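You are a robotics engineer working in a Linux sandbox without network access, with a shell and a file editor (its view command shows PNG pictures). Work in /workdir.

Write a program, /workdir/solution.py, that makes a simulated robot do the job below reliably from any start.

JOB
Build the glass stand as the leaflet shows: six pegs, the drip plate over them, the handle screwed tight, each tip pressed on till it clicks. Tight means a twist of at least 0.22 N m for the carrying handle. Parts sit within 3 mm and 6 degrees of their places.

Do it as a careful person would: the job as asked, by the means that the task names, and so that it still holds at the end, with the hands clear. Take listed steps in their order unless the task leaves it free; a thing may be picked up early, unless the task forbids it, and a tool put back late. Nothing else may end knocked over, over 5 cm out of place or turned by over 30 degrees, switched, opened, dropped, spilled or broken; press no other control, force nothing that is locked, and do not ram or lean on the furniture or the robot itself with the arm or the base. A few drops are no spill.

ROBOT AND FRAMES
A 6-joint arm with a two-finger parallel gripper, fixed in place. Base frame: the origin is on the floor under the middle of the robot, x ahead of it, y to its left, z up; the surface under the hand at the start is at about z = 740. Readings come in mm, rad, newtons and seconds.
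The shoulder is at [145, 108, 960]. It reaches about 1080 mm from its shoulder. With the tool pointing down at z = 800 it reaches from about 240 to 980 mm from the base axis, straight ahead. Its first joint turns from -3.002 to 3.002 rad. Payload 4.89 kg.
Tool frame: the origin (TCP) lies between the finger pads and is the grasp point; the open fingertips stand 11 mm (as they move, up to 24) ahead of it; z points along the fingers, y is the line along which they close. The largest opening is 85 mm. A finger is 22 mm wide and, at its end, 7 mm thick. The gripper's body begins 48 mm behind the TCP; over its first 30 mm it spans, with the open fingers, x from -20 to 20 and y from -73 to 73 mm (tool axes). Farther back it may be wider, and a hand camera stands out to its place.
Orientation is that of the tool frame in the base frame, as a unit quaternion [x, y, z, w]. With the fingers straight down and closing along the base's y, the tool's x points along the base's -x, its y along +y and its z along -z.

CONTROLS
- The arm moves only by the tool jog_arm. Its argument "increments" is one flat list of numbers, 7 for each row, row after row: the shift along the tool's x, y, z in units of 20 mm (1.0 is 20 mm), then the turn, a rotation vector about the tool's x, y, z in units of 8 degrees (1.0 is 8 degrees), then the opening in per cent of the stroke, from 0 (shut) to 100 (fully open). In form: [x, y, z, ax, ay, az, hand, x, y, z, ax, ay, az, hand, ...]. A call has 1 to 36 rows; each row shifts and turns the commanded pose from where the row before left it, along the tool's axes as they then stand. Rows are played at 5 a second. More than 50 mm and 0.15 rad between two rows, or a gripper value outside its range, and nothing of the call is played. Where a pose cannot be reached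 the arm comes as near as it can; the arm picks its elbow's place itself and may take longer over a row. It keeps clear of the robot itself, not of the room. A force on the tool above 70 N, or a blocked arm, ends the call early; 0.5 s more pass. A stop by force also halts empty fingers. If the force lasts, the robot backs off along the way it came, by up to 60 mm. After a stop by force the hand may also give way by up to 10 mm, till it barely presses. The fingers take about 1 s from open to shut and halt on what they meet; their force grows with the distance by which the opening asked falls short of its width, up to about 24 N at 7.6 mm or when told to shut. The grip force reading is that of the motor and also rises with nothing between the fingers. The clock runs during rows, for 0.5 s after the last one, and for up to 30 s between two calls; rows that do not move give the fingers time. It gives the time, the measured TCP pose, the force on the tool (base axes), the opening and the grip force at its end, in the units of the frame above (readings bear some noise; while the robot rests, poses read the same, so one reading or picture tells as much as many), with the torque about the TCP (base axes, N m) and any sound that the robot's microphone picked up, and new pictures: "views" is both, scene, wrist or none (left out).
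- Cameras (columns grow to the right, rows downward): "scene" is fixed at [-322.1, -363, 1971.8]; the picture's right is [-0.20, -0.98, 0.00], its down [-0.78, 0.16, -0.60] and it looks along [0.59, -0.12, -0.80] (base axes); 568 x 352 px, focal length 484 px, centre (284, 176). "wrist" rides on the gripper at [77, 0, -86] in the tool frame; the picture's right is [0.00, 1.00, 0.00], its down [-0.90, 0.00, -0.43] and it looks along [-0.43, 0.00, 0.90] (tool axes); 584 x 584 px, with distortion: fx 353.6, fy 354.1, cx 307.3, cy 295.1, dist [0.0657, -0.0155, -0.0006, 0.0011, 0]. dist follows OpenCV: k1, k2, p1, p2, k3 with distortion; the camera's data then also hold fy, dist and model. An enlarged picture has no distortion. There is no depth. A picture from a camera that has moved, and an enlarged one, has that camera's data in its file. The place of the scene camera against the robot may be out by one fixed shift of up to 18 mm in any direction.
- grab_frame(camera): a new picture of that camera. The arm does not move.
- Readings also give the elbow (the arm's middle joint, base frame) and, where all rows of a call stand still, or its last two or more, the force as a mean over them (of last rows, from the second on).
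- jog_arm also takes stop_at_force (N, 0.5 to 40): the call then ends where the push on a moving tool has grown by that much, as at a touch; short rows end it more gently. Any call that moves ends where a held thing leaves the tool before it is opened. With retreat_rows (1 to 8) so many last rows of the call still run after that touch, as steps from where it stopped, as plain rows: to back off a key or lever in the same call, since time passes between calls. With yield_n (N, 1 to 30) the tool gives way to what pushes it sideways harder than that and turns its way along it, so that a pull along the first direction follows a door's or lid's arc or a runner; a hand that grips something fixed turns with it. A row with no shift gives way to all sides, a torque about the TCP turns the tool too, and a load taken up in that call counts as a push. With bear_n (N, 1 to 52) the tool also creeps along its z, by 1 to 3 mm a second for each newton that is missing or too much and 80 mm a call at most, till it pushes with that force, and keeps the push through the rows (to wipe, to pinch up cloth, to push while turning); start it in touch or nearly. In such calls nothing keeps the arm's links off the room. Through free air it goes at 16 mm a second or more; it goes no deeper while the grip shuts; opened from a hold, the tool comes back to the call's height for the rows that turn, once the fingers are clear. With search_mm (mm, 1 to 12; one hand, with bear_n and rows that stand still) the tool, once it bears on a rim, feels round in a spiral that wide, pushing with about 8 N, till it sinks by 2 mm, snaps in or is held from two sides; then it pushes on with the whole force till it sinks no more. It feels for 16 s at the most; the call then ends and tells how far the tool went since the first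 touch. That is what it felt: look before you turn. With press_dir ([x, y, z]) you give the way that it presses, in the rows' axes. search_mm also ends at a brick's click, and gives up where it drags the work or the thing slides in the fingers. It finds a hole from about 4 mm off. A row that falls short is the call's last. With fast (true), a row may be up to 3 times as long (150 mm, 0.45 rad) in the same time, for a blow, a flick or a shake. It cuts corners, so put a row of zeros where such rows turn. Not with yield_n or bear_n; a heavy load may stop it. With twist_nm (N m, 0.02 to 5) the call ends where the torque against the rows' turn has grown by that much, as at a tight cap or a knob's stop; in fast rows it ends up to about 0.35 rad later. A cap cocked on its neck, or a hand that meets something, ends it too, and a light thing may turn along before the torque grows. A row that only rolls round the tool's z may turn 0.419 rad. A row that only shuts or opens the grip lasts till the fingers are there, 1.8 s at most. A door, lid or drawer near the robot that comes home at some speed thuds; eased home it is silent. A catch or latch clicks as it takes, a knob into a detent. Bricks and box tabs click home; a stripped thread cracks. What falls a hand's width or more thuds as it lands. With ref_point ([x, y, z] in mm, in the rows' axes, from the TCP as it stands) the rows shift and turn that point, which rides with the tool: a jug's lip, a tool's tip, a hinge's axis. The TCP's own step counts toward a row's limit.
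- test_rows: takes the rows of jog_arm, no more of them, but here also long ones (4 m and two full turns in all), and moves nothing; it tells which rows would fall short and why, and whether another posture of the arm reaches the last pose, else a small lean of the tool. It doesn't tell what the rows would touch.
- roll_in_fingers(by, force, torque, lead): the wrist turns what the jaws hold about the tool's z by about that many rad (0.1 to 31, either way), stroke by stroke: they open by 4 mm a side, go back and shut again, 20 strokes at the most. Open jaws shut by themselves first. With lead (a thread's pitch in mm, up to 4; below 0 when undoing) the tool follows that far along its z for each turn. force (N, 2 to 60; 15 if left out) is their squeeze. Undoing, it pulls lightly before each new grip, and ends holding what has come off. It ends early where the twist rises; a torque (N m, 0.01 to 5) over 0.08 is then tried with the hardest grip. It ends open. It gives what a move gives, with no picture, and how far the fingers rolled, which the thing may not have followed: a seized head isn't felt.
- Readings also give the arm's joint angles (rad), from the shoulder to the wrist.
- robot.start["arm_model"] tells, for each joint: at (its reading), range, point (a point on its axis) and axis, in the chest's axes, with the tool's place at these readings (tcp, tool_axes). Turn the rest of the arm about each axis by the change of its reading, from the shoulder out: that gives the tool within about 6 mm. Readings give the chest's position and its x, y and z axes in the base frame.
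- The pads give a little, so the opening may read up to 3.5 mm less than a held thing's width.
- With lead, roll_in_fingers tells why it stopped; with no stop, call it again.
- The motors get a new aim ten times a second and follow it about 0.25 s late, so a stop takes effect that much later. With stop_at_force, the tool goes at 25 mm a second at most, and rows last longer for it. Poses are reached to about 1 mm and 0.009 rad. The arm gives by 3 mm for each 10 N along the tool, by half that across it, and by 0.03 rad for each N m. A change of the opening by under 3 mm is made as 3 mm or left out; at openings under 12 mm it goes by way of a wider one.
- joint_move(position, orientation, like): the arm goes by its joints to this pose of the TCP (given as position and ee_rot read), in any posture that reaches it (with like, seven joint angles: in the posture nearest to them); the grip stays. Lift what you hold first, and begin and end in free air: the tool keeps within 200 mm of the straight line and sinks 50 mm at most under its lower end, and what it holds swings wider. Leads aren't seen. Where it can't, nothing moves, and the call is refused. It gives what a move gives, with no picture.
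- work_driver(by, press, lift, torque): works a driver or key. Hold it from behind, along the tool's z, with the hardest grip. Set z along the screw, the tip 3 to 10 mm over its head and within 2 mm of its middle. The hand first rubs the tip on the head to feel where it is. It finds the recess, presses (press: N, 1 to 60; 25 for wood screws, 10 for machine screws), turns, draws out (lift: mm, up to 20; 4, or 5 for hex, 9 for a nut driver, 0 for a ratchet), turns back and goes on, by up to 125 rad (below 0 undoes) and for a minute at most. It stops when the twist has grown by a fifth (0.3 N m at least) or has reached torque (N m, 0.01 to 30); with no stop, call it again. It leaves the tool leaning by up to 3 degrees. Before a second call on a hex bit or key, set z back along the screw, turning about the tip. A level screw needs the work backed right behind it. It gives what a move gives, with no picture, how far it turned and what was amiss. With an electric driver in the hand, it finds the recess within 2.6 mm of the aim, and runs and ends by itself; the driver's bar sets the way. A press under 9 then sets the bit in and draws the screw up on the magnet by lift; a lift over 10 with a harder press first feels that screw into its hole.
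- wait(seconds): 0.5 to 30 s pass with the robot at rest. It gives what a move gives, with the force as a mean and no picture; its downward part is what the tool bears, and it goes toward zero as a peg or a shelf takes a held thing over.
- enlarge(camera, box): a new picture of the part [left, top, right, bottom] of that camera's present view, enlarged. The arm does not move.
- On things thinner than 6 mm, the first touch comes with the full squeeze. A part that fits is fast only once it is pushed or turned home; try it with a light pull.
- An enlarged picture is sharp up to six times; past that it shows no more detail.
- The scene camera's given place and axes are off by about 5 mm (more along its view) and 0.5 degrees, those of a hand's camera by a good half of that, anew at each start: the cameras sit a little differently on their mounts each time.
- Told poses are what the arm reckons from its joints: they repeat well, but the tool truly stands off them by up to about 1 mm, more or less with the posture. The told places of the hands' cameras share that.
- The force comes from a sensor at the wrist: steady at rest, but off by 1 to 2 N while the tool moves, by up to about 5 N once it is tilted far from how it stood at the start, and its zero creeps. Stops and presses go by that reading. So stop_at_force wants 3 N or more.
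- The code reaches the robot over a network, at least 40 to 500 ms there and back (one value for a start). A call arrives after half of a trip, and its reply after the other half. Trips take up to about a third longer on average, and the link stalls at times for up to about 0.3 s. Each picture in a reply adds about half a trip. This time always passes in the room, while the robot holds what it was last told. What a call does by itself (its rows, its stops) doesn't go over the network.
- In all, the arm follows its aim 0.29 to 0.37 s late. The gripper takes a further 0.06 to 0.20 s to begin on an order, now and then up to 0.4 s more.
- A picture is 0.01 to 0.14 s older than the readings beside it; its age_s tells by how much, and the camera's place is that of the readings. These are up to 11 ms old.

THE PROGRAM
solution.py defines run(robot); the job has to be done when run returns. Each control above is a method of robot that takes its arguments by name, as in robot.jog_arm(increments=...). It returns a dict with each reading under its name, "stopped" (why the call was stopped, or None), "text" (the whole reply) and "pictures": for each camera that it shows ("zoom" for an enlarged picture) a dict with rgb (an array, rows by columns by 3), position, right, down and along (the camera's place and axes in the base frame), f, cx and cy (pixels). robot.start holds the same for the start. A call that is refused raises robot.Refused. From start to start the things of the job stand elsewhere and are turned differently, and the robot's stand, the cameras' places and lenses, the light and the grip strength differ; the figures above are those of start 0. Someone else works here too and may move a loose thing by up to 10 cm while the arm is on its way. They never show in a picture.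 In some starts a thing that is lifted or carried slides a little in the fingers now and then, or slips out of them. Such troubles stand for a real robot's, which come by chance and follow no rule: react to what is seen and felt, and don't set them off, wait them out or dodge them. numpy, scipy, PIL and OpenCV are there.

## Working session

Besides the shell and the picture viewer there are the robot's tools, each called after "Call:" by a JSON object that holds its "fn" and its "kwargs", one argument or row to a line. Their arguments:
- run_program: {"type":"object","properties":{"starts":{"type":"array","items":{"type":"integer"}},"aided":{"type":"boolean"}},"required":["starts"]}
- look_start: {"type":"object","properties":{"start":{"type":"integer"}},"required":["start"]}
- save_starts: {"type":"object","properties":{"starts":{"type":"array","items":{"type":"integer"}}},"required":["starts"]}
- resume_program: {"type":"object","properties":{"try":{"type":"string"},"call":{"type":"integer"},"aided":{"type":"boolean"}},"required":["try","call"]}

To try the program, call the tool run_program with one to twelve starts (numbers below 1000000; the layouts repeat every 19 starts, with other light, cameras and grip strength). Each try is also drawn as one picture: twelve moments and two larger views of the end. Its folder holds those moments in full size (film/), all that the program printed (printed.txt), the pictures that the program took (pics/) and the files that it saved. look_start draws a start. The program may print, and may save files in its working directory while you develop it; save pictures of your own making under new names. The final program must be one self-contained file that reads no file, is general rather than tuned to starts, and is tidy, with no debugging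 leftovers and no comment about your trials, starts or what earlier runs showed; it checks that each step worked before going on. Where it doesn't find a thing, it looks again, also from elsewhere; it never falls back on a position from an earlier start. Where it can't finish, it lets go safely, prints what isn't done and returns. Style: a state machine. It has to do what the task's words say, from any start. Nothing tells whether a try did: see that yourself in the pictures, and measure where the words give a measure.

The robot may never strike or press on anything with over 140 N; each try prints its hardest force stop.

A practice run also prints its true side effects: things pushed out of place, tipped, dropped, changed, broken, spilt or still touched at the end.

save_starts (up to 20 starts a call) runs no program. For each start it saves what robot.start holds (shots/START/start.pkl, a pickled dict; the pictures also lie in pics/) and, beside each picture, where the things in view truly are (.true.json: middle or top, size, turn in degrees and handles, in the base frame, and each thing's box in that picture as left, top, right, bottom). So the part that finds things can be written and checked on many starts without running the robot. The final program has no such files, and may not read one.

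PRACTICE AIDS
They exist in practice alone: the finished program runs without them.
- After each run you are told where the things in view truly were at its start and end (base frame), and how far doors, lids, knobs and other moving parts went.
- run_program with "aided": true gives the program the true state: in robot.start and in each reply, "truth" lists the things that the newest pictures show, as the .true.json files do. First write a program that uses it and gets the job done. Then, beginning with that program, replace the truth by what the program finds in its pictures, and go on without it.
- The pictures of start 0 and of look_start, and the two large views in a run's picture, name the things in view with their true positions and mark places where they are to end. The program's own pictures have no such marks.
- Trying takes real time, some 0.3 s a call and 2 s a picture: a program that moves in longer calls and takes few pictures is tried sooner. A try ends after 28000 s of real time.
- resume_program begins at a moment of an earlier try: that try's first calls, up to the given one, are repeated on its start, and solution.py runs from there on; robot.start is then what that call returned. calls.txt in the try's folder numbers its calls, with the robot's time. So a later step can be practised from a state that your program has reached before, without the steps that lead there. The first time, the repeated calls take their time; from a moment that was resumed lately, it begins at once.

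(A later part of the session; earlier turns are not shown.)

```bash
cd /workdir; cat src/f_plan.py
```

```text
# ---------------------------------------------------------------- what is where

class Bench:
    """What is known of the table and of how far the stand is built."""

    def __init__(self):
        self.table = NOMINAL_TABLE
        self.base = None
        self.leaflet = None
        self.holder = []
        self.loose = []
        self.missed = []
        self.free_spots = np.zeros((0, 2))
        self.fitted = {PEG: set(), PLATE: set(), HANDLE: set(), TIP: set()}
        self.tight = False
        self.clicked = set()

    def vacant(self, kind):
        return [place for place in range(6 if kind in (PEG, TIP) else 1) if place not in self.fitted[kind]]

    def needed(self):
        """The kind of part that the leaflet's next step takes, or None."""
        return next((kind for kind in self.fitted if self.vacant(kind)), None)

    def seat(self, kind, place=0):
        """The pose of a part in the finished stand."""
        height = {PEG: PEG_FOOT, PLATE: PLATE_SEAT, HANDLE: HANDLE_SEAT, TIP: TIP_SEAT}[kind]
        return self.base @ Pose.upright(UP * height + (HOLES[place] if kind in (PEG, TIP) else 0))

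    def misses(self, thing):
        """How often taking such a thing has failed at its place."""
        return sum(other.kind is thing.kind and apart(other.middle, thing.middle) < 12 for other in self.missed)

    def short_of(self, kind):
        """Whether fewer parts of a kind are known for sure than the stand still needs."""
        return sum(thing.kind is kind and self.misses(thing) < 2 for thing in self.loose) < len(self.vacant(kind))

    def obstacles(self, without=None):
        """Balls that fill everything on the table but one thing."""
        things = [thing for thing in self.loose if thing is not without]
        if self.base is not None:
            things.append(Thing(BASE, self.base))
            things += [Thing(kind, self.seat(kind, place)) for kind, places in self.fitted.items() for place in places]
        balls = [np.zeros((0, 4))] + [thing.balls for thing in things]
        if self.leaflet is not None:
            balls.append(leaflet_balls(self.leaflet))
        if self.holder:
            balls.append(holder_balls(self.holder, self.table))
        return np.vstack(balls)

    def travel_floor(self):
        """The height that the hand and its load keep over: above what lies on the table, even if it was moved."""
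        standing = any(thing.kind is HANDLE and thing.upright for thing in self.loose)
        return self.table + (HANDLE_LENGTH if standing else 2 * KNOB_RADIUS)

    def stand_shape(self):
        """What shows of the stand as far as it is built, in the base's frame."""
        def seated(kind, place, pieces):
            pose = self.base.inverse() @ self.seat(kind, place)
            return [replace(piece, points=pose.apply(piece.points), solid=False) for piece in pieces]

        rim, boss, *holes = BASE.shape
        if self.vacant(PLATE):
            pieces = [rim, boss] + [holes[place] for place in self.vacant(PEG)]
        else:
            pieces = [replace(rim, points=np.vstack([rim.points, PLATE.shape[0].points + UP * PLATE_SEAT]))]
        for place in self.fitted[PEG]:
            pieces += seated(TIP, place, TIP.shape) if place in self.fitted[TIP] else seated(PEG, place, PEG.shape[1:])
        return pieces

    def follow_stand(self, views, error):
        """Follows a small shift of the stand, in views that err by about so much. Returns whether it is there."""
        pose, quality = fit_part(views, self.stand_shape(), self.base, (3, 3, 0, 0, 0, 0.03), spans=WIDE)
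        if quality < 0.45:
            return False
        shift, spin = pose.p - self.base.p, wrap(pose.yaw - self.base.yaw)
        change = shift @ shift + (HOLE_CIRCLE * spin) ** 2
        gain = change / (change + error ** 2)
        self.base = Pose.upright(self.base.p + gain * shift, self.base.yaw + gain * spin)
        return True

    def find_stand(self, views):
        """Looks for the stand round its last place, with or without the plate on it. Returns whether it is found."""
        grid = Grid(self.base.p, 330, 3)
        pose = find_wheel(views, grid, self.table, BASE)
        if pose is None and not self.vacant(PEG):
            pose = find_wheel(views, grid, self.table + PLATE_SEAT, PLATE)
        if pose is not None:
            yaw = self.base.yaw + wrap(pose.yaw - self.base.yaw, SIXTH)
            self.base = Pose.upright(at_height(pose.p, self.table), yaw)
        return pose is not None

    def inspect(self, views):
        """Tells from the views which parts are in the stand."""
        def shown(kind, count):
            return {place for place in range(count) if kind.likeness(views, self.seat(kind, place)) > 0.55}

        def has_peg(place):
            seat = self.seat(PEG, place)
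            pose, quality = fit_part(views, PEG.shape, seat, (1, 1, 0, 0.01, 0.01, 0), spans=(4, 3, 2))
            return quality > 0.45 and apart(pose.p, seat.p) < 2.5

        self.fitted[PLATE] = shown(PLATE, 1)
        if self.vacant(PLATE):
            self.fitted[PEG] = set(filter(has_peg, range(6)))
        self.fitted[HANDLE] = shown(HANDLE, 1) & self.fitted[PLATE]
        self.fitted[TIP] = shown(TIP, 6)
        self.tight &= bool(self.fitted[HANDLE])
        self.clicked &= self.fitted[TIP]

    def chart(self, views, thorough):
        """Finds the leaflet, the loose parts and the free places on the table."""
        def hide(things):
            for view, thing in itertools.product(views, things):
                view.hide_part(thing.kind, thing.pose)

        views = [view.copy() for view in views]
        grid = Grid(self.base.p, 620, 2.5)
        wood, inside = find_wood(views, grid, self.table)
        allowed = (inside > 0) & (grid.distance(self.base.p) > BASE_RADIUS + 2) & (grid.distance((0, 0)) < REACH)
        self.loose = []
        plate = find_wheel(views, grid, self.table, PLATE) if self.vacant(PLATE) else None
        if plate is not None:
            self.loose.append(Thing(PLATE, plate))
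            allowed &= grid.distance(plate.p) > PLATE_RADIUS + 2
            wood |= grid.distance(plate.p) < PLATE_RADIUS + 12
        leaflet = find_leaflet(views, grid, self.table, allowed & ~wood, self.base.p)
        self.leaflet = self.leaflet if leaflet is None else leaflet
        for view in views if self.leaflet is not None else ():
            view.hide(self.leaflet.reshape(-1, 3))
        hide([Thing(TIP, self.seat(TIP, place)) for place in self.fitted[TIP]])
        handles = find_handles(views, grid, self.table, allowed) if self.vacant(HANDLE) else []
        handles = sorted(handles, key=self.misses)[:1]
        hide(handles)
        self.loose += handles + find_tips(views, grid, self.table, allowed)
        pegs = find_standing_pegs(views, grid, self.table + PEG_FOOT, allowed) if self.vacant(PEG) else []
        self.loose += pegs
        self.note_holder([peg.pose.p for peg in pegs])
        if thorough and self.short_of(PEG):
            hide(pegs + [Thing(PEG, self.seat(PEG, place)) for place in self.fitted[PEG]])
            self.loose += find_standing_pegs(views, grid, self.table + BASE_HEIGHT, allowed)
            self.loose += find_lying_pegs(views, grid, self.table, allowed & (inside > 15))
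        roomy = (ndimage.distance_transform_edt(wood) * grid.cell > 45) & (inside > 90)
        self.free_spots = np.column_stack([axis[::12, ::12][roomy[::12, ::12]] for axis in (grid.x, grid.y)])

    def note_holder(self, places):
        """The pegs' holder is wood like the table, so it is known by the pegs that stand in it side by side."""
        paired = [place for place in places if any(abs(apart(place, other) - HOLDER_PITCH) < 4 for other in places)]
        if any(all(apart(place, known) > 6 for known in self.holder) for place in paired):
            self.holder = paired


# ---------------------------------------------------------------- how parts are taken

MOST_TILT = 1.4


def yaws_at(place, step=math.pi / 12, first=0.0):
    """Yaws a step apart, over all that the wrist may be wound to above a place."""
    middle = first + step * round((bearing(place) - first) / step)
    return [middle + step * k for k in range(-math.ceil(3.6 / step), 1 + math.ceil(3.6 / step))]


def lowest(tool, boxes):
    return float((tool.apply(boxes[:, 0])[:, 2] - boxes[:, 1] @ np.abs(tool.R[2])).min())


@dataclass(frozen=True)
class Grip:
    """How a part is taken: where on its axis, how deep on the pads, with what widths, and from how high up."""
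    height: float
    depth: float
    width: float
    opening: float
    hover: float

    def stance(self, pose, floor, yaw, tilt=0.0, bank=0.0):
        """The stance for this grip, drawn back as far as the fingertips need to stay above the floor."""
        stance = Stance(pose.at(self.height), yaw, tilt, bank)
        stance = stance.shifted(-self.depth * stance.pose.axis)
        sunk = floor + 2.5 - min(lowest(stance.pose, hand_boxes(width)[:2]) for width in (self.width, self.opening))
        return stance.shifted(max(0.0, sunk) * (UP - math.tan(bank) * heading(yaw + math.pi / 2)))

    def can_stand(self, tilt):
        """Whether the hand clears the table once it has turned a lying part, taken at this tilt, upright."""
        tool = Stance(UP * self.height, 0, tilt - math.copysign(math.pi / 2, tilt)).pose
        return lowest(Pose(tool.at(-self.depth), tool.R), hand_boxes(self.opening)[4:]) > 8


UPRIGHT_GRIPS = {PEG: Grip(123, 0, 10, 28, 45), PLATE: Grip(15, 15, 36, 60, 130),
                 HANDLE: Grip(KNOB_MIDDLE, 7, 36, 60, 55), TIP: Grip(9, 18, 25, 44, 50)}
UPRIGHT_TILTS = {PEG: (0,), PLATE: (0, 0.45, -0.45), HANDLE: (0, 0.45, -0.45), TIP: (0, 0.2, -0.2, 0.4, -0.4)}
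SIDE_GRIPS = {PEG: [Grip(height, 18, 10, 30, 110) for height in (85, 98, 72, 110)],
              HANDLE: [Grip(height, 14, 14, 34, 110) for height in (85, 72, 98, 110, 60)],
              TIP: [Grip(9, 19, 25, 44, 60)]}


def grasps(thing, table):
    """The ways to take a thing, as (grip, stance, drawback).

    A lying part is taken at a slant, so that it can be stood up; failing that, from straight above.
    """
    kind, pose, grip = thing.kind, thing.pose, UPRIGHT_GRIPS[thing.kind]
    if thing.upright:
        floor = pose.p[2] + (PLATE_FLOOR if kind is PLATE else 0)
        yaws = yaws_at(pose.p, SIXTH, pose.yaw + SIXTH / 2) if kind is PLATE else yaws_at(pose.p)
        return [(grip, grip.stance(pose, floor, yaw, tilt), 40 * abs(tilt))
                for tilt in UPRIGHT_TILTS[kind] for yaw in yaws]
    ways, banks = [], (0, 0.3, -0.3) if kind is HANDLE else (0,)
    for (order, grip), side, slant, bank in itertools.product(enumerate(SIDE_GRIPS[kind]), (1, -1),
                                                              (0.52, 0.35, 0.7, 0), banks):
        if not slant or grip.can_stand(side * slant):
            drawback = order + (10 * abs(slant - 0.55) if slant else 30) + 4 * (side < 0) + 30 * abs(bank)
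            ways += [(grip, grip.stance(pose, table, yaw, side * slant, bank), drawback)
                     for yaw in yaws_at(pose.p, 2 * math.pi, bearing(side * pose.axis))]
    return ways


def upright_tilt(hold):
    """How far the hand must tilt to hold a part upright."""
    return math.atan2(hold.axis[0], -hold.axis[2])


def placing(hold, foot, yaw):
    """The stance that has a held part's foot at a place: the part upright or, where that can't be done, level."""
    tilt = upright_tilt(hold)
    if abs(tilt) > MOST_TILT:
        tilt -= math.copysign(math.pi / 2, tilt)
    return Stance(foot - Stance(UP, yaw, tilt).pose.R @ hold.p, yaw, tilt)


# ---------------------------------------------------------------- how to get round it

MARGIN, SAG, CEILING = 15.0, 15.0, 520.0


def ball_gap(some, others):
    if not len(some) or not len(others):
        return math.inf
    return float((cdist(some[:, :3], others[:, :3]) - some[:, 3:] - others[:, 3]).min())


def hand_gap(tool, boxes, balls):
    near = balls[np.linalg.norm(balls[:, :3] - tool.at(-60), axis=1) < 170 + balls[:, 3]]
    local = tool.inverse().apply(near[:, :3])
    outside = np.linalg.norm(np.maximum(np.abs(local[:, None] - boxes[:, 0]) - boxes[:, 1], 0), axis=2)
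    return float((outside - near[:, 3:]).min(initial=math.inf))


class Planner:
    """Picks stances and routes that keep the hand, the wrist and the load clear."""

    def __init__(self, linkage, bench):
        self.linkage, self.bench = linkage, bench
        self.failed = []

    def arm_gaps(self, stances, balls):
        """For each stance, the room between the arm's links and the balls, the table or the open hand."""
        reached, links = self.linkage.solve(stances)
        tall, hand = balls[balls[:, 2] > links[..., 2].min() - 100], hand_boxes(STROKE)
        gaps = [min(ball_gap(arm, tall), hand_gap(stance.pose, hand, arm[:15])) for stance, arm in zip(stances, links)]
        gaps = np.minimum(gaps, links[..., 2].min(1) - LINK_RADIUS - self.bench.table)
        return np.where(reached, gaps, -math.inf)

    def failures(self, stance):
        return sum(np.linalg.norm(other.p - stance.p) < 8 and np.linalg.norm(other.angles - stance.angles) < 0.1
                   for other in self.failed)

    def rank(self, options, width, yaw, hover, without=None):
        """Of (stance, drawback) pairs, the stances that the hand can come down to from hover, the best first."""
        if not options:
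            return []
        boxes, balls, scored = hand_boxes(width), self.bench.obstacles(without), []
        below, above = (self.arm_gaps([stance.raised(lift) for stance, _ in options], balls) for lift in (0, hover))
        for (stance, drawback), gap in zip(options, np.minimum(below, above)):
            gap = min(gap, 16, lowest(stance.pose, boxes[4:]) - self.bench.table)
            for lift in range(0, 200, 20):
                if gap > 2:
                    gap = min(gap, hand_gap(stance.raised(lift).pose, boxes, balls))
            if gap > 2:
                scored.append((gap - drawback - 1.5 * abs(stance.yaw - yaw) - 5 * self.failures(stance), stance))
        return [stance for _, stance in sorted(scored, key=lambda entry: -entry[0])]

    def ways_to_take(self, thing, yaw):
        """The (grip, stance) pairs for which there is room, the best first."""
        ways = grasps(thing, self.bench.table)
        grips, some = {stance: grip for grip, stance, _ in ways}, ways[0][0]
        ranked = self.rank([way[1:] for way in ways], some.opening, yaw, some.hover, without=thing)
        return [(grips[stance], stance) for stance in ranked]

    def places_to_leave(self, thing, hold, away):
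        """Where a held part can be put, at least so far away, to be taken again with ease: (foot, yaw, drawback)."""
        bench, kind, level = self.bench, thing.kind, abs(upright_tilt(hold)) > MOST_TILT
        room = 60 + kind.length / 2 if level else max(70, kind.radius + 12)
        shadows, grip = bench.obstacles() * [1, 1, 0, 1], UPRIGHT_GRIPS[kind]
        spots = [at_height(spot, bench.table + level * kind.radius) for spot in bench.free_spots
                 if np.linalg.norm(spot) > 480 and apart(spot, thing.middle) > away
                 and ball_gap(np.array([[*spot, 0, 0]]), shadows) > room]
        if not spots:
            return []
        above = [Stance(spot + UP * (grip.height + grip.hover) + 30 * heading(bearing(spot)), bearing(spot))
                 for spot in spots]
        spots = sorted(itertools.compress(spots, self.linkage.solve(above)[0]), key=lambda s: apart(s, thing.middle))
        places = []
        for spot in spots[::max(1, min(3, len(spots) // 20))][:24]:
            for yaw in yaws_at(spot, math.pi / 6):
                tool = placing(hold, spot, yaw).pose
                inward = -tool.axis @ heading(bearing(spot))
                cramped = max(0.0, 480 - np.linalg.norm(tool.at(-250)[:2]))
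                if inward < 0.1 and cramped < 80:
                    foot = spot - at_height(tool.R @ hold.axis, 0) * kind.length / 2
                    places.append((foot, yaw, apart(spot, thing.middle) / 60 + 3 * inward + cramped / 15))
        return places

    def route(self, start, goal, width, load):
        """The lowest way up, straight across and down to the goal that is clear, or None.

        The load is given as balls in the tool frame, and has room to sag in the fingers.
        """
        boxes, balls, floor = hand_boxes(width), self.bench.obstacles(), self.bench.travel_floor()

        def least_height(stance):
            for z in np.arange(floor, self.bench.table + CEILING, 15):
                tool = stance.at_height(z).pose
                carried = moved(load, Pose(tool.p - SAG * UP, tool.R))
                bottom = min(lowest(tool, boxes), (carried[:, 2] - carried[:, 3]).min(initial=math.inf))
                high = balls[balls[:, 2] + balls[:, 3] > bottom - MARGIN - 1]
                if bottom > floor + MARGIN and min(hand_gap(tool, boxes, high), ball_gap(carried, high)) > MARGIN:
                    return z
            return math.inf

        def heights_above(end):
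            heights = end.p[2] + np.arange(0, 400, 15)
            return heights[self.linkage.solve([end.at_height(z) for z in heights])[0] | (heights == end.p[2])]

        line = [start] + start.line_to(goal.at_height(start.p[2]), 15, 0.12)
        least = np.array([least_height(stance) for stance in line])
        for first, last in sorted(itertools.product(heights_above(start), heights_above(goal)),
                                  key=lambda ends: sum(ends) + max(ends) / 2):
            heights = np.linspace(first, last, len(line))
            if (heights >= least).all():
                tight = self.arm_gaps([stance.at_height(z) for stance, z in zip(line, heights)], balls) < MARGIN
                if not tight[1:].any():
                    return [start.at_height(first), goal.at_height(last), goal]
                least[1:][tight[1:]] = heights[1:][tight[1:]] + 10
        return None
```

```bash
cd /workdir; cat src/g_job.py
```

```text
# ---------------------------------------------------------------- the job

class State(Enum):
    LOCATE = "locate"
    CALIBRATE = "calibrate"
    SURVEY = "survey"
    CHOOSE = "choose"
    FETCH = "fetch"
    SET_DOWN = "set_down"
    SET_PEG = "set_peg"
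    SET_PLATE = "set_plate"
    SET_HANDLE = "set_handle"
    TIGHTEN = "tighten"
    SET_TIP = "set_tip"
    PRESS_HOME = "press_home"
    RECOVER = "recover"
    LEAVE = "leave"
    END = "end"


@dataclass(frozen=True)
class Step:
    """How a part goes into the stand.

    A light push leaves it at rest above its seat, give or take the slack. It begins to enter at
    entry above that, and it is measured at hover above that. The hand may tilt by so much.
    """
    state: State
    rest: float
    slack: float
    entry: float
    hover: float
    tilt: float


STEPS = {PEG: Step(State.SET_PEG, 0, 5, PEG_SPIGOT, 25, MOST_TILT),
         PLATE: Step(State.SET_PLATE, 0, 4, PEG_TOP - PLATE_SEAT, 15, 0.2),
         HANDLE: Step(State.SET_HANDLE, THREAD_LENGTH, 3.5, STUD_HEIGHT - HANDLE_SEAT - THREAD_LENGTH, 25, 0.2),
         TIP: Step(State.SET_TIP, 6, 6, PEG_TOP - TIP_SEAT - 6, 45, 0.6)}
OVERVIEW = 360.0
TIGHT_ENOUGH, TIGHT_AIM = 0.3, 0.42
MOST_TROUBLES = 20


class Job:
    """The state machine. Each state is a method that returns the next state or raises Trouble."""

    def __init__(self, robot):
        self.arm = Arm(robot)
        self.bench = Bench()
        self.planner = Planner(self.arm.linkage, self.bench)
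        self.calibrated = False
        self.surveyed_for = None
        self.target = None
        self.held = self.hold = self.grip = self.taken_at = None
        self.tried = []
        self.troubles = 0

    def run(self):
        state = State.LOCATE
        while state is not State.END:
            try:
                state = getattr(self, state.value)()
            except (Trouble, ValueError, self.arm.robot.Refused) as trouble:
                print(f"{state.value}: {trouble}")
                state = self.after_trouble(state)
        self.report()

    def after_trouble(self, state):
        """Notes what was tried, so that something else is tried next, and picks the next state."""
        self.troubles += 1
        self.planner.failed += self.tried
        self.tried = []
        if state is State.FETCH:
            self.bench.missed.append(replace(self.target))
        if state is State.LEAVE:
            return State.END
        return State.RECOVER if self.troubles < MOST_TROUBLES else State.LEAVE

    def report(self):
        bench = self.bench
        left = [f"{len(bench.vacant(kind))} x {kind.name}" for kind in STEPS if bench.vacant(kind)]
        if bench.fitted[HANDLE] and not bench.tight:
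            left.append("screwing the handle tight")
        if bench.fitted[TIP] - bench.clicked:
            left.append(f"pressing home {len(bench.fitted[TIP] - bench.clicked)} x tip")
        print("Not done: " + ", ".join(left) + "." if left else "The glass stand is built.")

    # Moves that the states share.

    def travel(self, stances, hover=0.0, opening=None):
        """Goes to hover above the first of these stances to which there is a clear way, and returns that one."""
        arm = self.arm
        load = moved(self.held.kind.balls, self.hold) if self.held else np.zeros((0, 4))
        for stance in stances[:12]:
            self.tried.append(stance)
            route = self.planner.route(arm.stance, stance.raised(hover), max(arm.width, opening or 0), load)
            if route and arm.can_follow(route + [stance, stance.raised(-20)]):
                if opening is not None and opening != arm.opening:
                    arm.move(route.pop(0))
                    arm.opening = opening
                arm.move(*route, pace=0.5 if self.held else 1.0)
                return stance
        raise NoWay("there is no clear way")

    def view_from(self, place, height, yaw):
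        """A view from above a place or, if that is out of reach, from near it."""
        stance = Stance(at_height(place, self.bench.table + height), yaw)
        self.travel([stance.shifted(by * heading(bearing(place))) for by in (0, -50, 50, -110, 110, 180)],
                    opening=STROKE)
        return self.arm.look()

    def views_from(self, stations):
        """The views from those of some (place, height, yaw) to which there is a way."""
        views = []
        for station in stations:
            with contextlib.suppress(NoWay):
                views.append(self.view_from(*station))
        if not views:
            raise Trouble("there is no way to a place to look from")
        return views

    def rise(self):
        self.arm.move(self.arm.stance.at_height(max(self.arm.stance.p[2], self.bench.table + OVERVIEW)))

    def touch(self, top):
        """Feels with shut fingers for a top near this point, and returns how much higher it is."""
        arm, expected = self.arm, top + UP * fingertip(0)
        options = [(Stance(expected + 8 * UP, yaw), 0) for yaw in yaws_at(top)]
        arm.settle(self.travel(self.planner.rank(options, 0, arm.stance.yaw, 7), 7, opening=0).raised(7), np.zeros(3))
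        if not arm.feel(expected[2] - 12, force=4, step=2):
            raise Trouble("the fingers felt nothing where they should")
        return arm.tool.p[2] - expected[2]

    def push_to_click(self, seated):
        """Pushes ever harder on a tip, which is home at this height of the TCP, and eases off again."""
        arm, clicks = self.arm, self.arm.clicks
        for force in (15, 24, 34):
            goal = arm.stance.at_height(seated - ARM_GIVE * force)
            arm.play(arm.stance.line_to(goal, 2, 1) + [goal] * 2)
            if arm.clicks > clicks or arm.tool.p[2] < seated + 1.5:
                break
        arm.move(arm.stance.at_height(arm.tool.p[2]))

    def holding(self):
        return self.held is not None and self.arm.width > self.grip.width - GRIP_GIVE

    def check_hold(self):
        if not self.holding():
            raise Trouble(f"the {self.held.kind.name} has left the fingers")

    def let_go(self, opening=None):
        self.arm.set_opening(opening or self.grip.opening)
        self.arm.resume()
        self.held = None

    def look_at_hold(self):
        """Measures how the part sits in the fingers. Returns the view and how far its foot had moved."""
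        self.check_hold()
        kind, view, expected = self.held.kind, self.arm.look(), self.arm.tool @ self.hold
        doubt = {PLATE: (3, 3, 3, 0.03, 0.03, 0.05), TIP: (3, 0.5, 2, 0, 0, 0)}.get(kind, (2, 0.5, 3, 0.005, 0.05, 0))
        guesses = [Pose(expected.p - sag * UP, expected.R) for sag in (0, 7, 14, 21)]
        pose, quality = max((fit_part([view], kind.shape, guess, doubt, self.grip.height, WIDE) for guess in guesses),
                            key=lambda fit: fit[1] - 0.005 * np.linalg.norm(fit[0].p - expected.p))
        if quality < kind.least_fit:
            raise Trouble(f"the {kind.name} is not seen in the fingers as it was taken")
        self.hold = self.arm.tool.inverse() @ pose
        view.hide_part(kind, pose)
        return view, np.linalg.norm(pose.p - expected.p)

    def bring(self, options, hover):
        """Carries the part to hover above the best of some (foot, yaw, drawback), and measures it there.

        Returns the chosen foot, the yaw and the last view.
        """
        for _ in range(3):
            stances = [(placing(self.hold, foot, yaw), drawback) for foot, yaw, drawback in options]
            chosen = self.travel(self.planner.rank(stances, self.grip.opening, self.arm.stance.yaw, hover), hover)
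            foot = chosen.pose.apply(self.hold.p)
            view, slide = self.look_at_hold()
            if slide < 5:
                break
        return foot, chosen.yaw, view

    def lower(self, stance, step, insist):
        """Lowers the part to this stance, and returns whether it got there.

        Once it has entered, or if told to insist, it is pushed harder and the way is felt for.
        """
        arm = self.arm
        arm.settle(stance.raised(step.entry + 5), self.hold.p)
        for force, search in ((5, 0), (12, 0), (5, 3), (20, 0)):
            if search:
                arm.bear(12, search_mm=search)
                arm.resume()
            met = arm.feel(stance.p[2] - step.slack - 5, force, step=3)
            self.check_hold()
            if not met:
                raise Trouble(f"the {self.held.kind.name} met no seat")
            above = arm.tool.p[2] - stance.p[2]
            if above < step.slack:
                return True
            if above > step.entry - 4 and not insist:
                break
        return False

    def plate_yaw(self):
        """A yaw at which the held plate's holes are over the pegs."""
        return self.bench.base.yaw - (Stance(UP, 0).pose @ self.hold).yaw

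    def insert(self, place, yaws):
        """Carries the part above its seat, measures both and lowers it; where it snags, it measures anew.

        yaws are the (yaw, drawback) pairs to choose from. Returns the stance that it was lowered to.
        """
        bench, kind = self.bench, self.held.kind
        step = STEPS[kind]
        for attempt in range(4):
            expected = bench.seat(kind, place).at(step.rest)
            _, yaw, view = self.bring([(expected, *choice) for choice in yaws], step.entry + step.hover)
            if kind is PLATE:
                yaw += wrap(self.plate_yaw() - yaw, SIXTH)
            elif not bench.follow_stand([view], error=0.5):
                raise Trouble("the stand is no longer where it was")
            foot = bench.seat(kind, place).at(step.rest)
            stance = placing(self.hold, foot, yaw)
            if apart(foot, expected) < 5 and self.lower(stance, step, insist=attempt > 1):
                bench.fitted[kind].add(place)
                return stance
        raise Trouble(f"the {kind.name} did not go down to its seat")

    def ways_to_take(self, thing):
        return self.planner.ways_to_take(thing, self.arm.stance.yaw)

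    def approach(self, thing):
        """Hovers over a thing and measures it, till it stays where it was seen. Returns the grip and the stance."""
        for _ in range(3):
            ways, before = self.ways_to_take(thing), thing.pose
            if not ways:
                raise Trouble(f"there is no room to take the {thing.kind.name}")
            chosen = self.travel([stance for _, stance in ways], ways[0][0].hover, ways[0][0].opening)
            grip = next(grip for grip, stance in ways if stance is chosen)
            views = [self.arm.look()]
            pose, quality = fit_resting(views, thing.kind, before, WIDE)
            if quality < thing.kind.least_fit or thing.kind.likeness(views, pose) < 0.4:
                raise Trouble(f"the {thing.kind.name} is no longer where it was seen")
            thing.pose = pose
            if apart(pose.at(grip.height), before.at(grip.height)) < 4 and pose.axis @ before.axis > 0.97:
                return grip, min((stance for other, stance, _ in grasps(thing, self.bench.table) if other == grip),
                                 key=lambda stance: np.abs(stance.angles - chosen.angles).sum())
        raise Trouble(f"the views of the {thing.kind.name} do not agree")

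    def reach_round(self, thing, stance):
        """Lowers the open fingers round a thing. The force reading is rough, so it takes two stops to give up."""
        for _ in range(2):
            if not self.arm.feel(stance.p[2], step=5) or self.arm.tool.p[2] < stance.p[2] + 3:
                return
        raise Trouble(f"the fingers met something on their way to the {thing.kind.name}")

    def close_on(self, thing, grip):
        """Shuts the fingers on a thing and checks by their width that they hold it."""
        arm = self.arm
        arm.set_opening(0)
        if not -GRIP_GIVE < arm.width - grip.width < 2:
            raise Trouble(f"the fingers closed to {arm.width:.1f} mm on the {thing.kind.name}")
        self.held, self.grip, self.hold = thing, grip, arm.tool.inverse() @ thing.pose
        if thing.kind is not PLATE:
            axis = unit(self.hold.axis * [1, 0, 1])
            self.hold = Pose(self.hold.at(grip.height) * [1, 0, 1] - axis * grip.height,
                             np.column_stack([np.cross([0, 1, 0], axis), [0, 1, 0], axis]))

    def take_knob(self, yaw):
        arm, grip = self.arm, UPRIGHT_GRIPS[HANDLE]
        handle = Thing(HANDLE, self.bench.seat(HANDLE))
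        stance = Stance(handle.pose.at(grip.height + grip.depth + 2), yaw)
        if apart(arm.stance.p, stance.p) > 6 or arm.opening != grip.opening:
            self.travel([stance], grip.hover, grip.opening)
            self.reach_round(handle, stance)
        arm.settle(stance, np.zeros(3))
        self.close_on(handle, grip)

    def screw(self, yaw):
        """Turns the held handle to this yaw or till it bites, and then in small steps. Returns the twist reached."""
        arm, rest, most = self.arm, self.arm.twist, 0.0
        bitten = arm.play(arm.stance.line_to(replace(arm.stance, yaw=yaw), 1, 0.2), bear_n=4, twist_nm=0.15)
        arm.resume()
        for _ in range(10 if bitten else 0):
            arm.play([replace(arm.stance, yaw=arm.stance.yaw - 0.05)] * 2)
            rising, most = arm.twist - rest > most, max(most, arm.twist - rest)
            if most > (TIGHT_AIM if rising else TIGHT_ENOUGH):
                break
        return most

    def put_back(self):
        """Sets down what the fingers still hold, if it can be done where it was taken, opens them and rises."""
        arm, origin, self.taken_at = self.arm, self.taken_at, None
        arm.ease_off()
        if self.holding():
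            if origin:
                arm.settle(self.travel([origin], 45).raised(25), np.zeros(3))
            arm.feel(self.bench.table, step=3)
            if origin and self.held.kind is PEG and self.held.upright and arm.tool.p[2] > origin.p[2] + 8:
                arm.bear(12, search_mm=4)
                arm.resume()
        self.let_go(max(arm.opening, min(arm.width + 18, STROKE)))
        self.rise()

    # The states.

    def locate(self):
        """Finds the base from above, first where the scene camera suggests it."""
        bench = self.bench
        bench.base = None
        self.rise()
        scene = self.arm.look("scene")
        hints = wheel_spots([scene], Grid((300, 0), 900, 6), bench.table, BASE)
        places = [hint for hint in hints if 350 < np.linalg.norm(hint) < 900]
        for place in places + [600 * heading(angle) for angle in (-0.7, -1.4, 0, 0.7, 1.4)]:
            with contextlib.suppress(NoWay):
                view = self.view_from(place, OVERVIEW, bearing(place))
                bench.base = find_wheel([view], Grid(place, 400, 3), bench.table, BASE)
            if bench.base is not None:
                return State.CALIBRATE
        raise Trouble("the base was not found")

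    def calibrate(self):
        """Feels the base's height, and fits its place and the camera's seat to views from all round."""
        arm, bench = self.arm, self.bench
        centre, ahead = bench.base.p, bearing(bench.base.p)
        stations = (1.7, 60, 300), (1.7, 0, 180), (-2.0, 0, 180), (-2.0, 60, 300), (0, 0, 180)
        views = self.views_from((centre + back * heading(ahead + yaw), height, ahead + yaw)
                                for yaw, back, height in stations)
        table = bench.table + self.touch(centre + 45 * heading(ahead) + UP * BASE_HEIGHT)
        pose, quality = fit_part(views, BASE.shape, Pose(at_height(centre, table), bench.base.R), (5, 5, 0, 0, 0, 0.05),
                                 spans=WIDE, mount_doubt=(2.5, 2.5, 4, 0.004, 0.004, 0.004))
        if quality < 0.6:
            raise Trouble("the views of the base do not agree")
        bench.table, bench.base, arm.mount, self.calibrated = table, pose, views[0].mount, True
        return State.SURVEY

    def survey(self):
        """Looks over the table and the stand; while something is missing, from further places too."""
        bench, views, found = self.bench, [], False
        ahead, reach = bearing(bench.base.p), np.linalg.norm(bench.base.p[:2])
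        rounds = [[(reach - 30, angle, 1) for angle in (0.42, 0.08, -0.26, -0.6)],
                  [(reach + 90, angle, -1) for angle in (-0.5, -0.15, 0.2, 0.55)],
                  [(reach - 170, angle, 1) for angle in (0.8, 0.25, -0.35, -0.95)]]
        for stations in rounds:
            views += self.views_from((radius * heading(ahead + angle), OVERVIEW, ahead + angle + way * math.pi / 2)
                                     for radius, angle, way in stations)
            found = bench.follow_stand(views, error=3) or bench.find_stand(views)
            if found:
                bench.inspect(views)
                bench.chart(views, thorough=stations is not rounds[0])
                if not any(bench.short_of(kind) for kind in STEPS):
                    break
        if not found:
            raise Trouble("the stand was not found")
        self.surveyed_for = bench.needed()
        return State.CHOOSE

    def choose(self):
        """Picks the next part by the leaflet's order or, if there is no room to take one, a tip that is in the way."""
        bench, kind, self.tried = self.bench, self.bench.needed(), []
        if bench.fitted[HANDLE] and not bench.tight:
            return State.TIGHTEN
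        if kind is not self.surveyed_for:
            return State.SURVEY
        if kind is None:
            return State.PRESS_HOME if bench.fitted[TIP] - bench.clicked else State.LEAVE
        parts = sorted((thing for thing in bench.loose if thing.kind is kind),
                       key=lambda thing: (bench.misses(thing), not thing.upright, apart(thing.middle, bench.base.p)))
        if not parts:
            raise Trouble(f"no {kind.name} was found")
        tips = [thing for thing in bench.loose if thing.kind is TIP and apart(thing.middle, parts[0].middle) < 100]
        self.target = next(filter(self.ways_to_take, parts + tips), parts[0])
        return State.FETCH

    def fetch(self):
        """Takes the chosen part."""
        arm, thing = self.arm, self.target
        grip, stance = self.approach(thing)
        arm.settle(stance.raised(min(grip.hover, 42)), UP * grip.depth)
        self.reach_round(thing, stance)
        self.close_on(thing, grip)
        self.bench.loose.remove(thing)
        self.taken_at = stance
        if thing.kind is self.bench.needed() and abs(upright_tilt(self.hold)) < STEPS[thing.kind].tilt:
            return STEPS[thing.kind].state
        return State.SET_DOWN

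    def set_down(self):
        """Leaves the part at a free place: out of the way, or where it can be taken as its step needs."""
        arm, bench, kind = self.arm, self.bench, self.held.kind
        away = 0 if kind is bench.needed() else 200
        foot, yaw, _ = self.bring(self.planner.places_to_leave(self.held, self.hold, away), 45)
        stance = placing(self.hold, foot, yaw)
        arm.move(stance.raised(12), pace=0.5)
        if not arm.feel(stance.p[2] - 10, force=4, step=2) or arm.tool.p[2] > stance.p[2] + 8:
            raise Trouble(f"the {kind.name} did not come down on the table")
        self.check_hold()
        left = stance.pose @ self.hold
        pose = Pose.upright(foot, left.yaw) if left.lean < 0.5 else Pose.along(foot, left.axis)
        bench.loose.append(Thing(kind, pose))
        self.let_go(max(self.grip.opening, UPRIGHT_GRIPS[kind].opening))
        return State.CHOOSE

    def set_peg(self):
        bench = self.bench
        place = max(bench.vacant(PEG), key=lambda place: apart(bench.seat(PEG, place).p, self.taken_at.p))
        self.insert(place, [(yaw, 0) for yaw in yaws_at(bench.base.p)])
        self.let_go()
        return State.CHOOSE

    def set_plate(self):
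        self.insert(0, [(yaw, 0) for yaw in yaws_at(self.bench.base.p, SIXTH, self.plate_yaw())])
        self.let_go()
        return State.CHOOSE

    def set_handle(self):
        centre = self.bench.base.p
        self.insert(0, [(yaw, 0) for yaw in yaws_at(centre) if yaw > bearing(centre) + 1])
        self.taken_at = None
        return State.TIGHTEN

    def tighten(self):
        """Turns the handle stroke by stroke till it is tight, and feels whether it is down."""
        bench = self.bench
        swing = self.arm.reply["joint angles"][0] if self.held else bearing(bench.base.p) - 0.25
        self.taken_at = None
        for _ in range(9):
            if self.held is None:
                self.take_knob(swing + 2.6)
            twist = self.screw(swing - 2.3)
            self.let_go()
            if twist > TIGHT_ENOUGH:
                break
        else:
            raise Trouble("the handle does not get tight")
        if self.touch(bench.seat(HANDLE).at(HANDLE_LENGTH)) > 3:
            raise Trouble("the handle is not down on the plate")
        bench.tight = True
        return State.CHOOSE

    def set_tip(self):
        arm, bench, clicks = self.arm, self.bench, self.arm.clicks
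        place = max(bench.vacant(TIP), key=lambda place: np.linalg.norm(bench.seat(TIP, place).p[:2]))
        seat = bench.seat(TIP, place).p
        outward = bearing(seat - bench.base.p)
        stance = self.insert(place, [(yaw, 4 * abs(wrap(yaw - outward))) for yaw in yaws_at(seat)])
        self.taken_at = None
        self.push_to_click(stance.p[2] - STEPS[TIP].rest)
        self.let_go()
        if arm.clicks > clicks:
            bench.clicked.add(place)
        return State.CHOOSE

    def press_home(self):
        """Presses with shut fingers on a tip that is on its peg but was not heard to click."""
        bench = self.bench
        place = min(bench.fitted[TIP] - bench.clicked)
        top = bench.seat(TIP, place).at(TIP_HEIGHT)
        self.touch(top)
        self.push_to_click(top[2] + fingertip(0))
        if self.arm.tool.p[2] > top[2] + fingertip(0) + 2.5:
            raise Trouble("a tip does not go home")
        bench.clicked.add(place)
        return State.CHOOSE

    def recover(self):
        self.put_back()
        return State.SURVEY if self.calibrated else State.LOCATE

    def leave(self):
        self.put_back()
        return State.END


def run(robot):
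    Job(robot).run()
```

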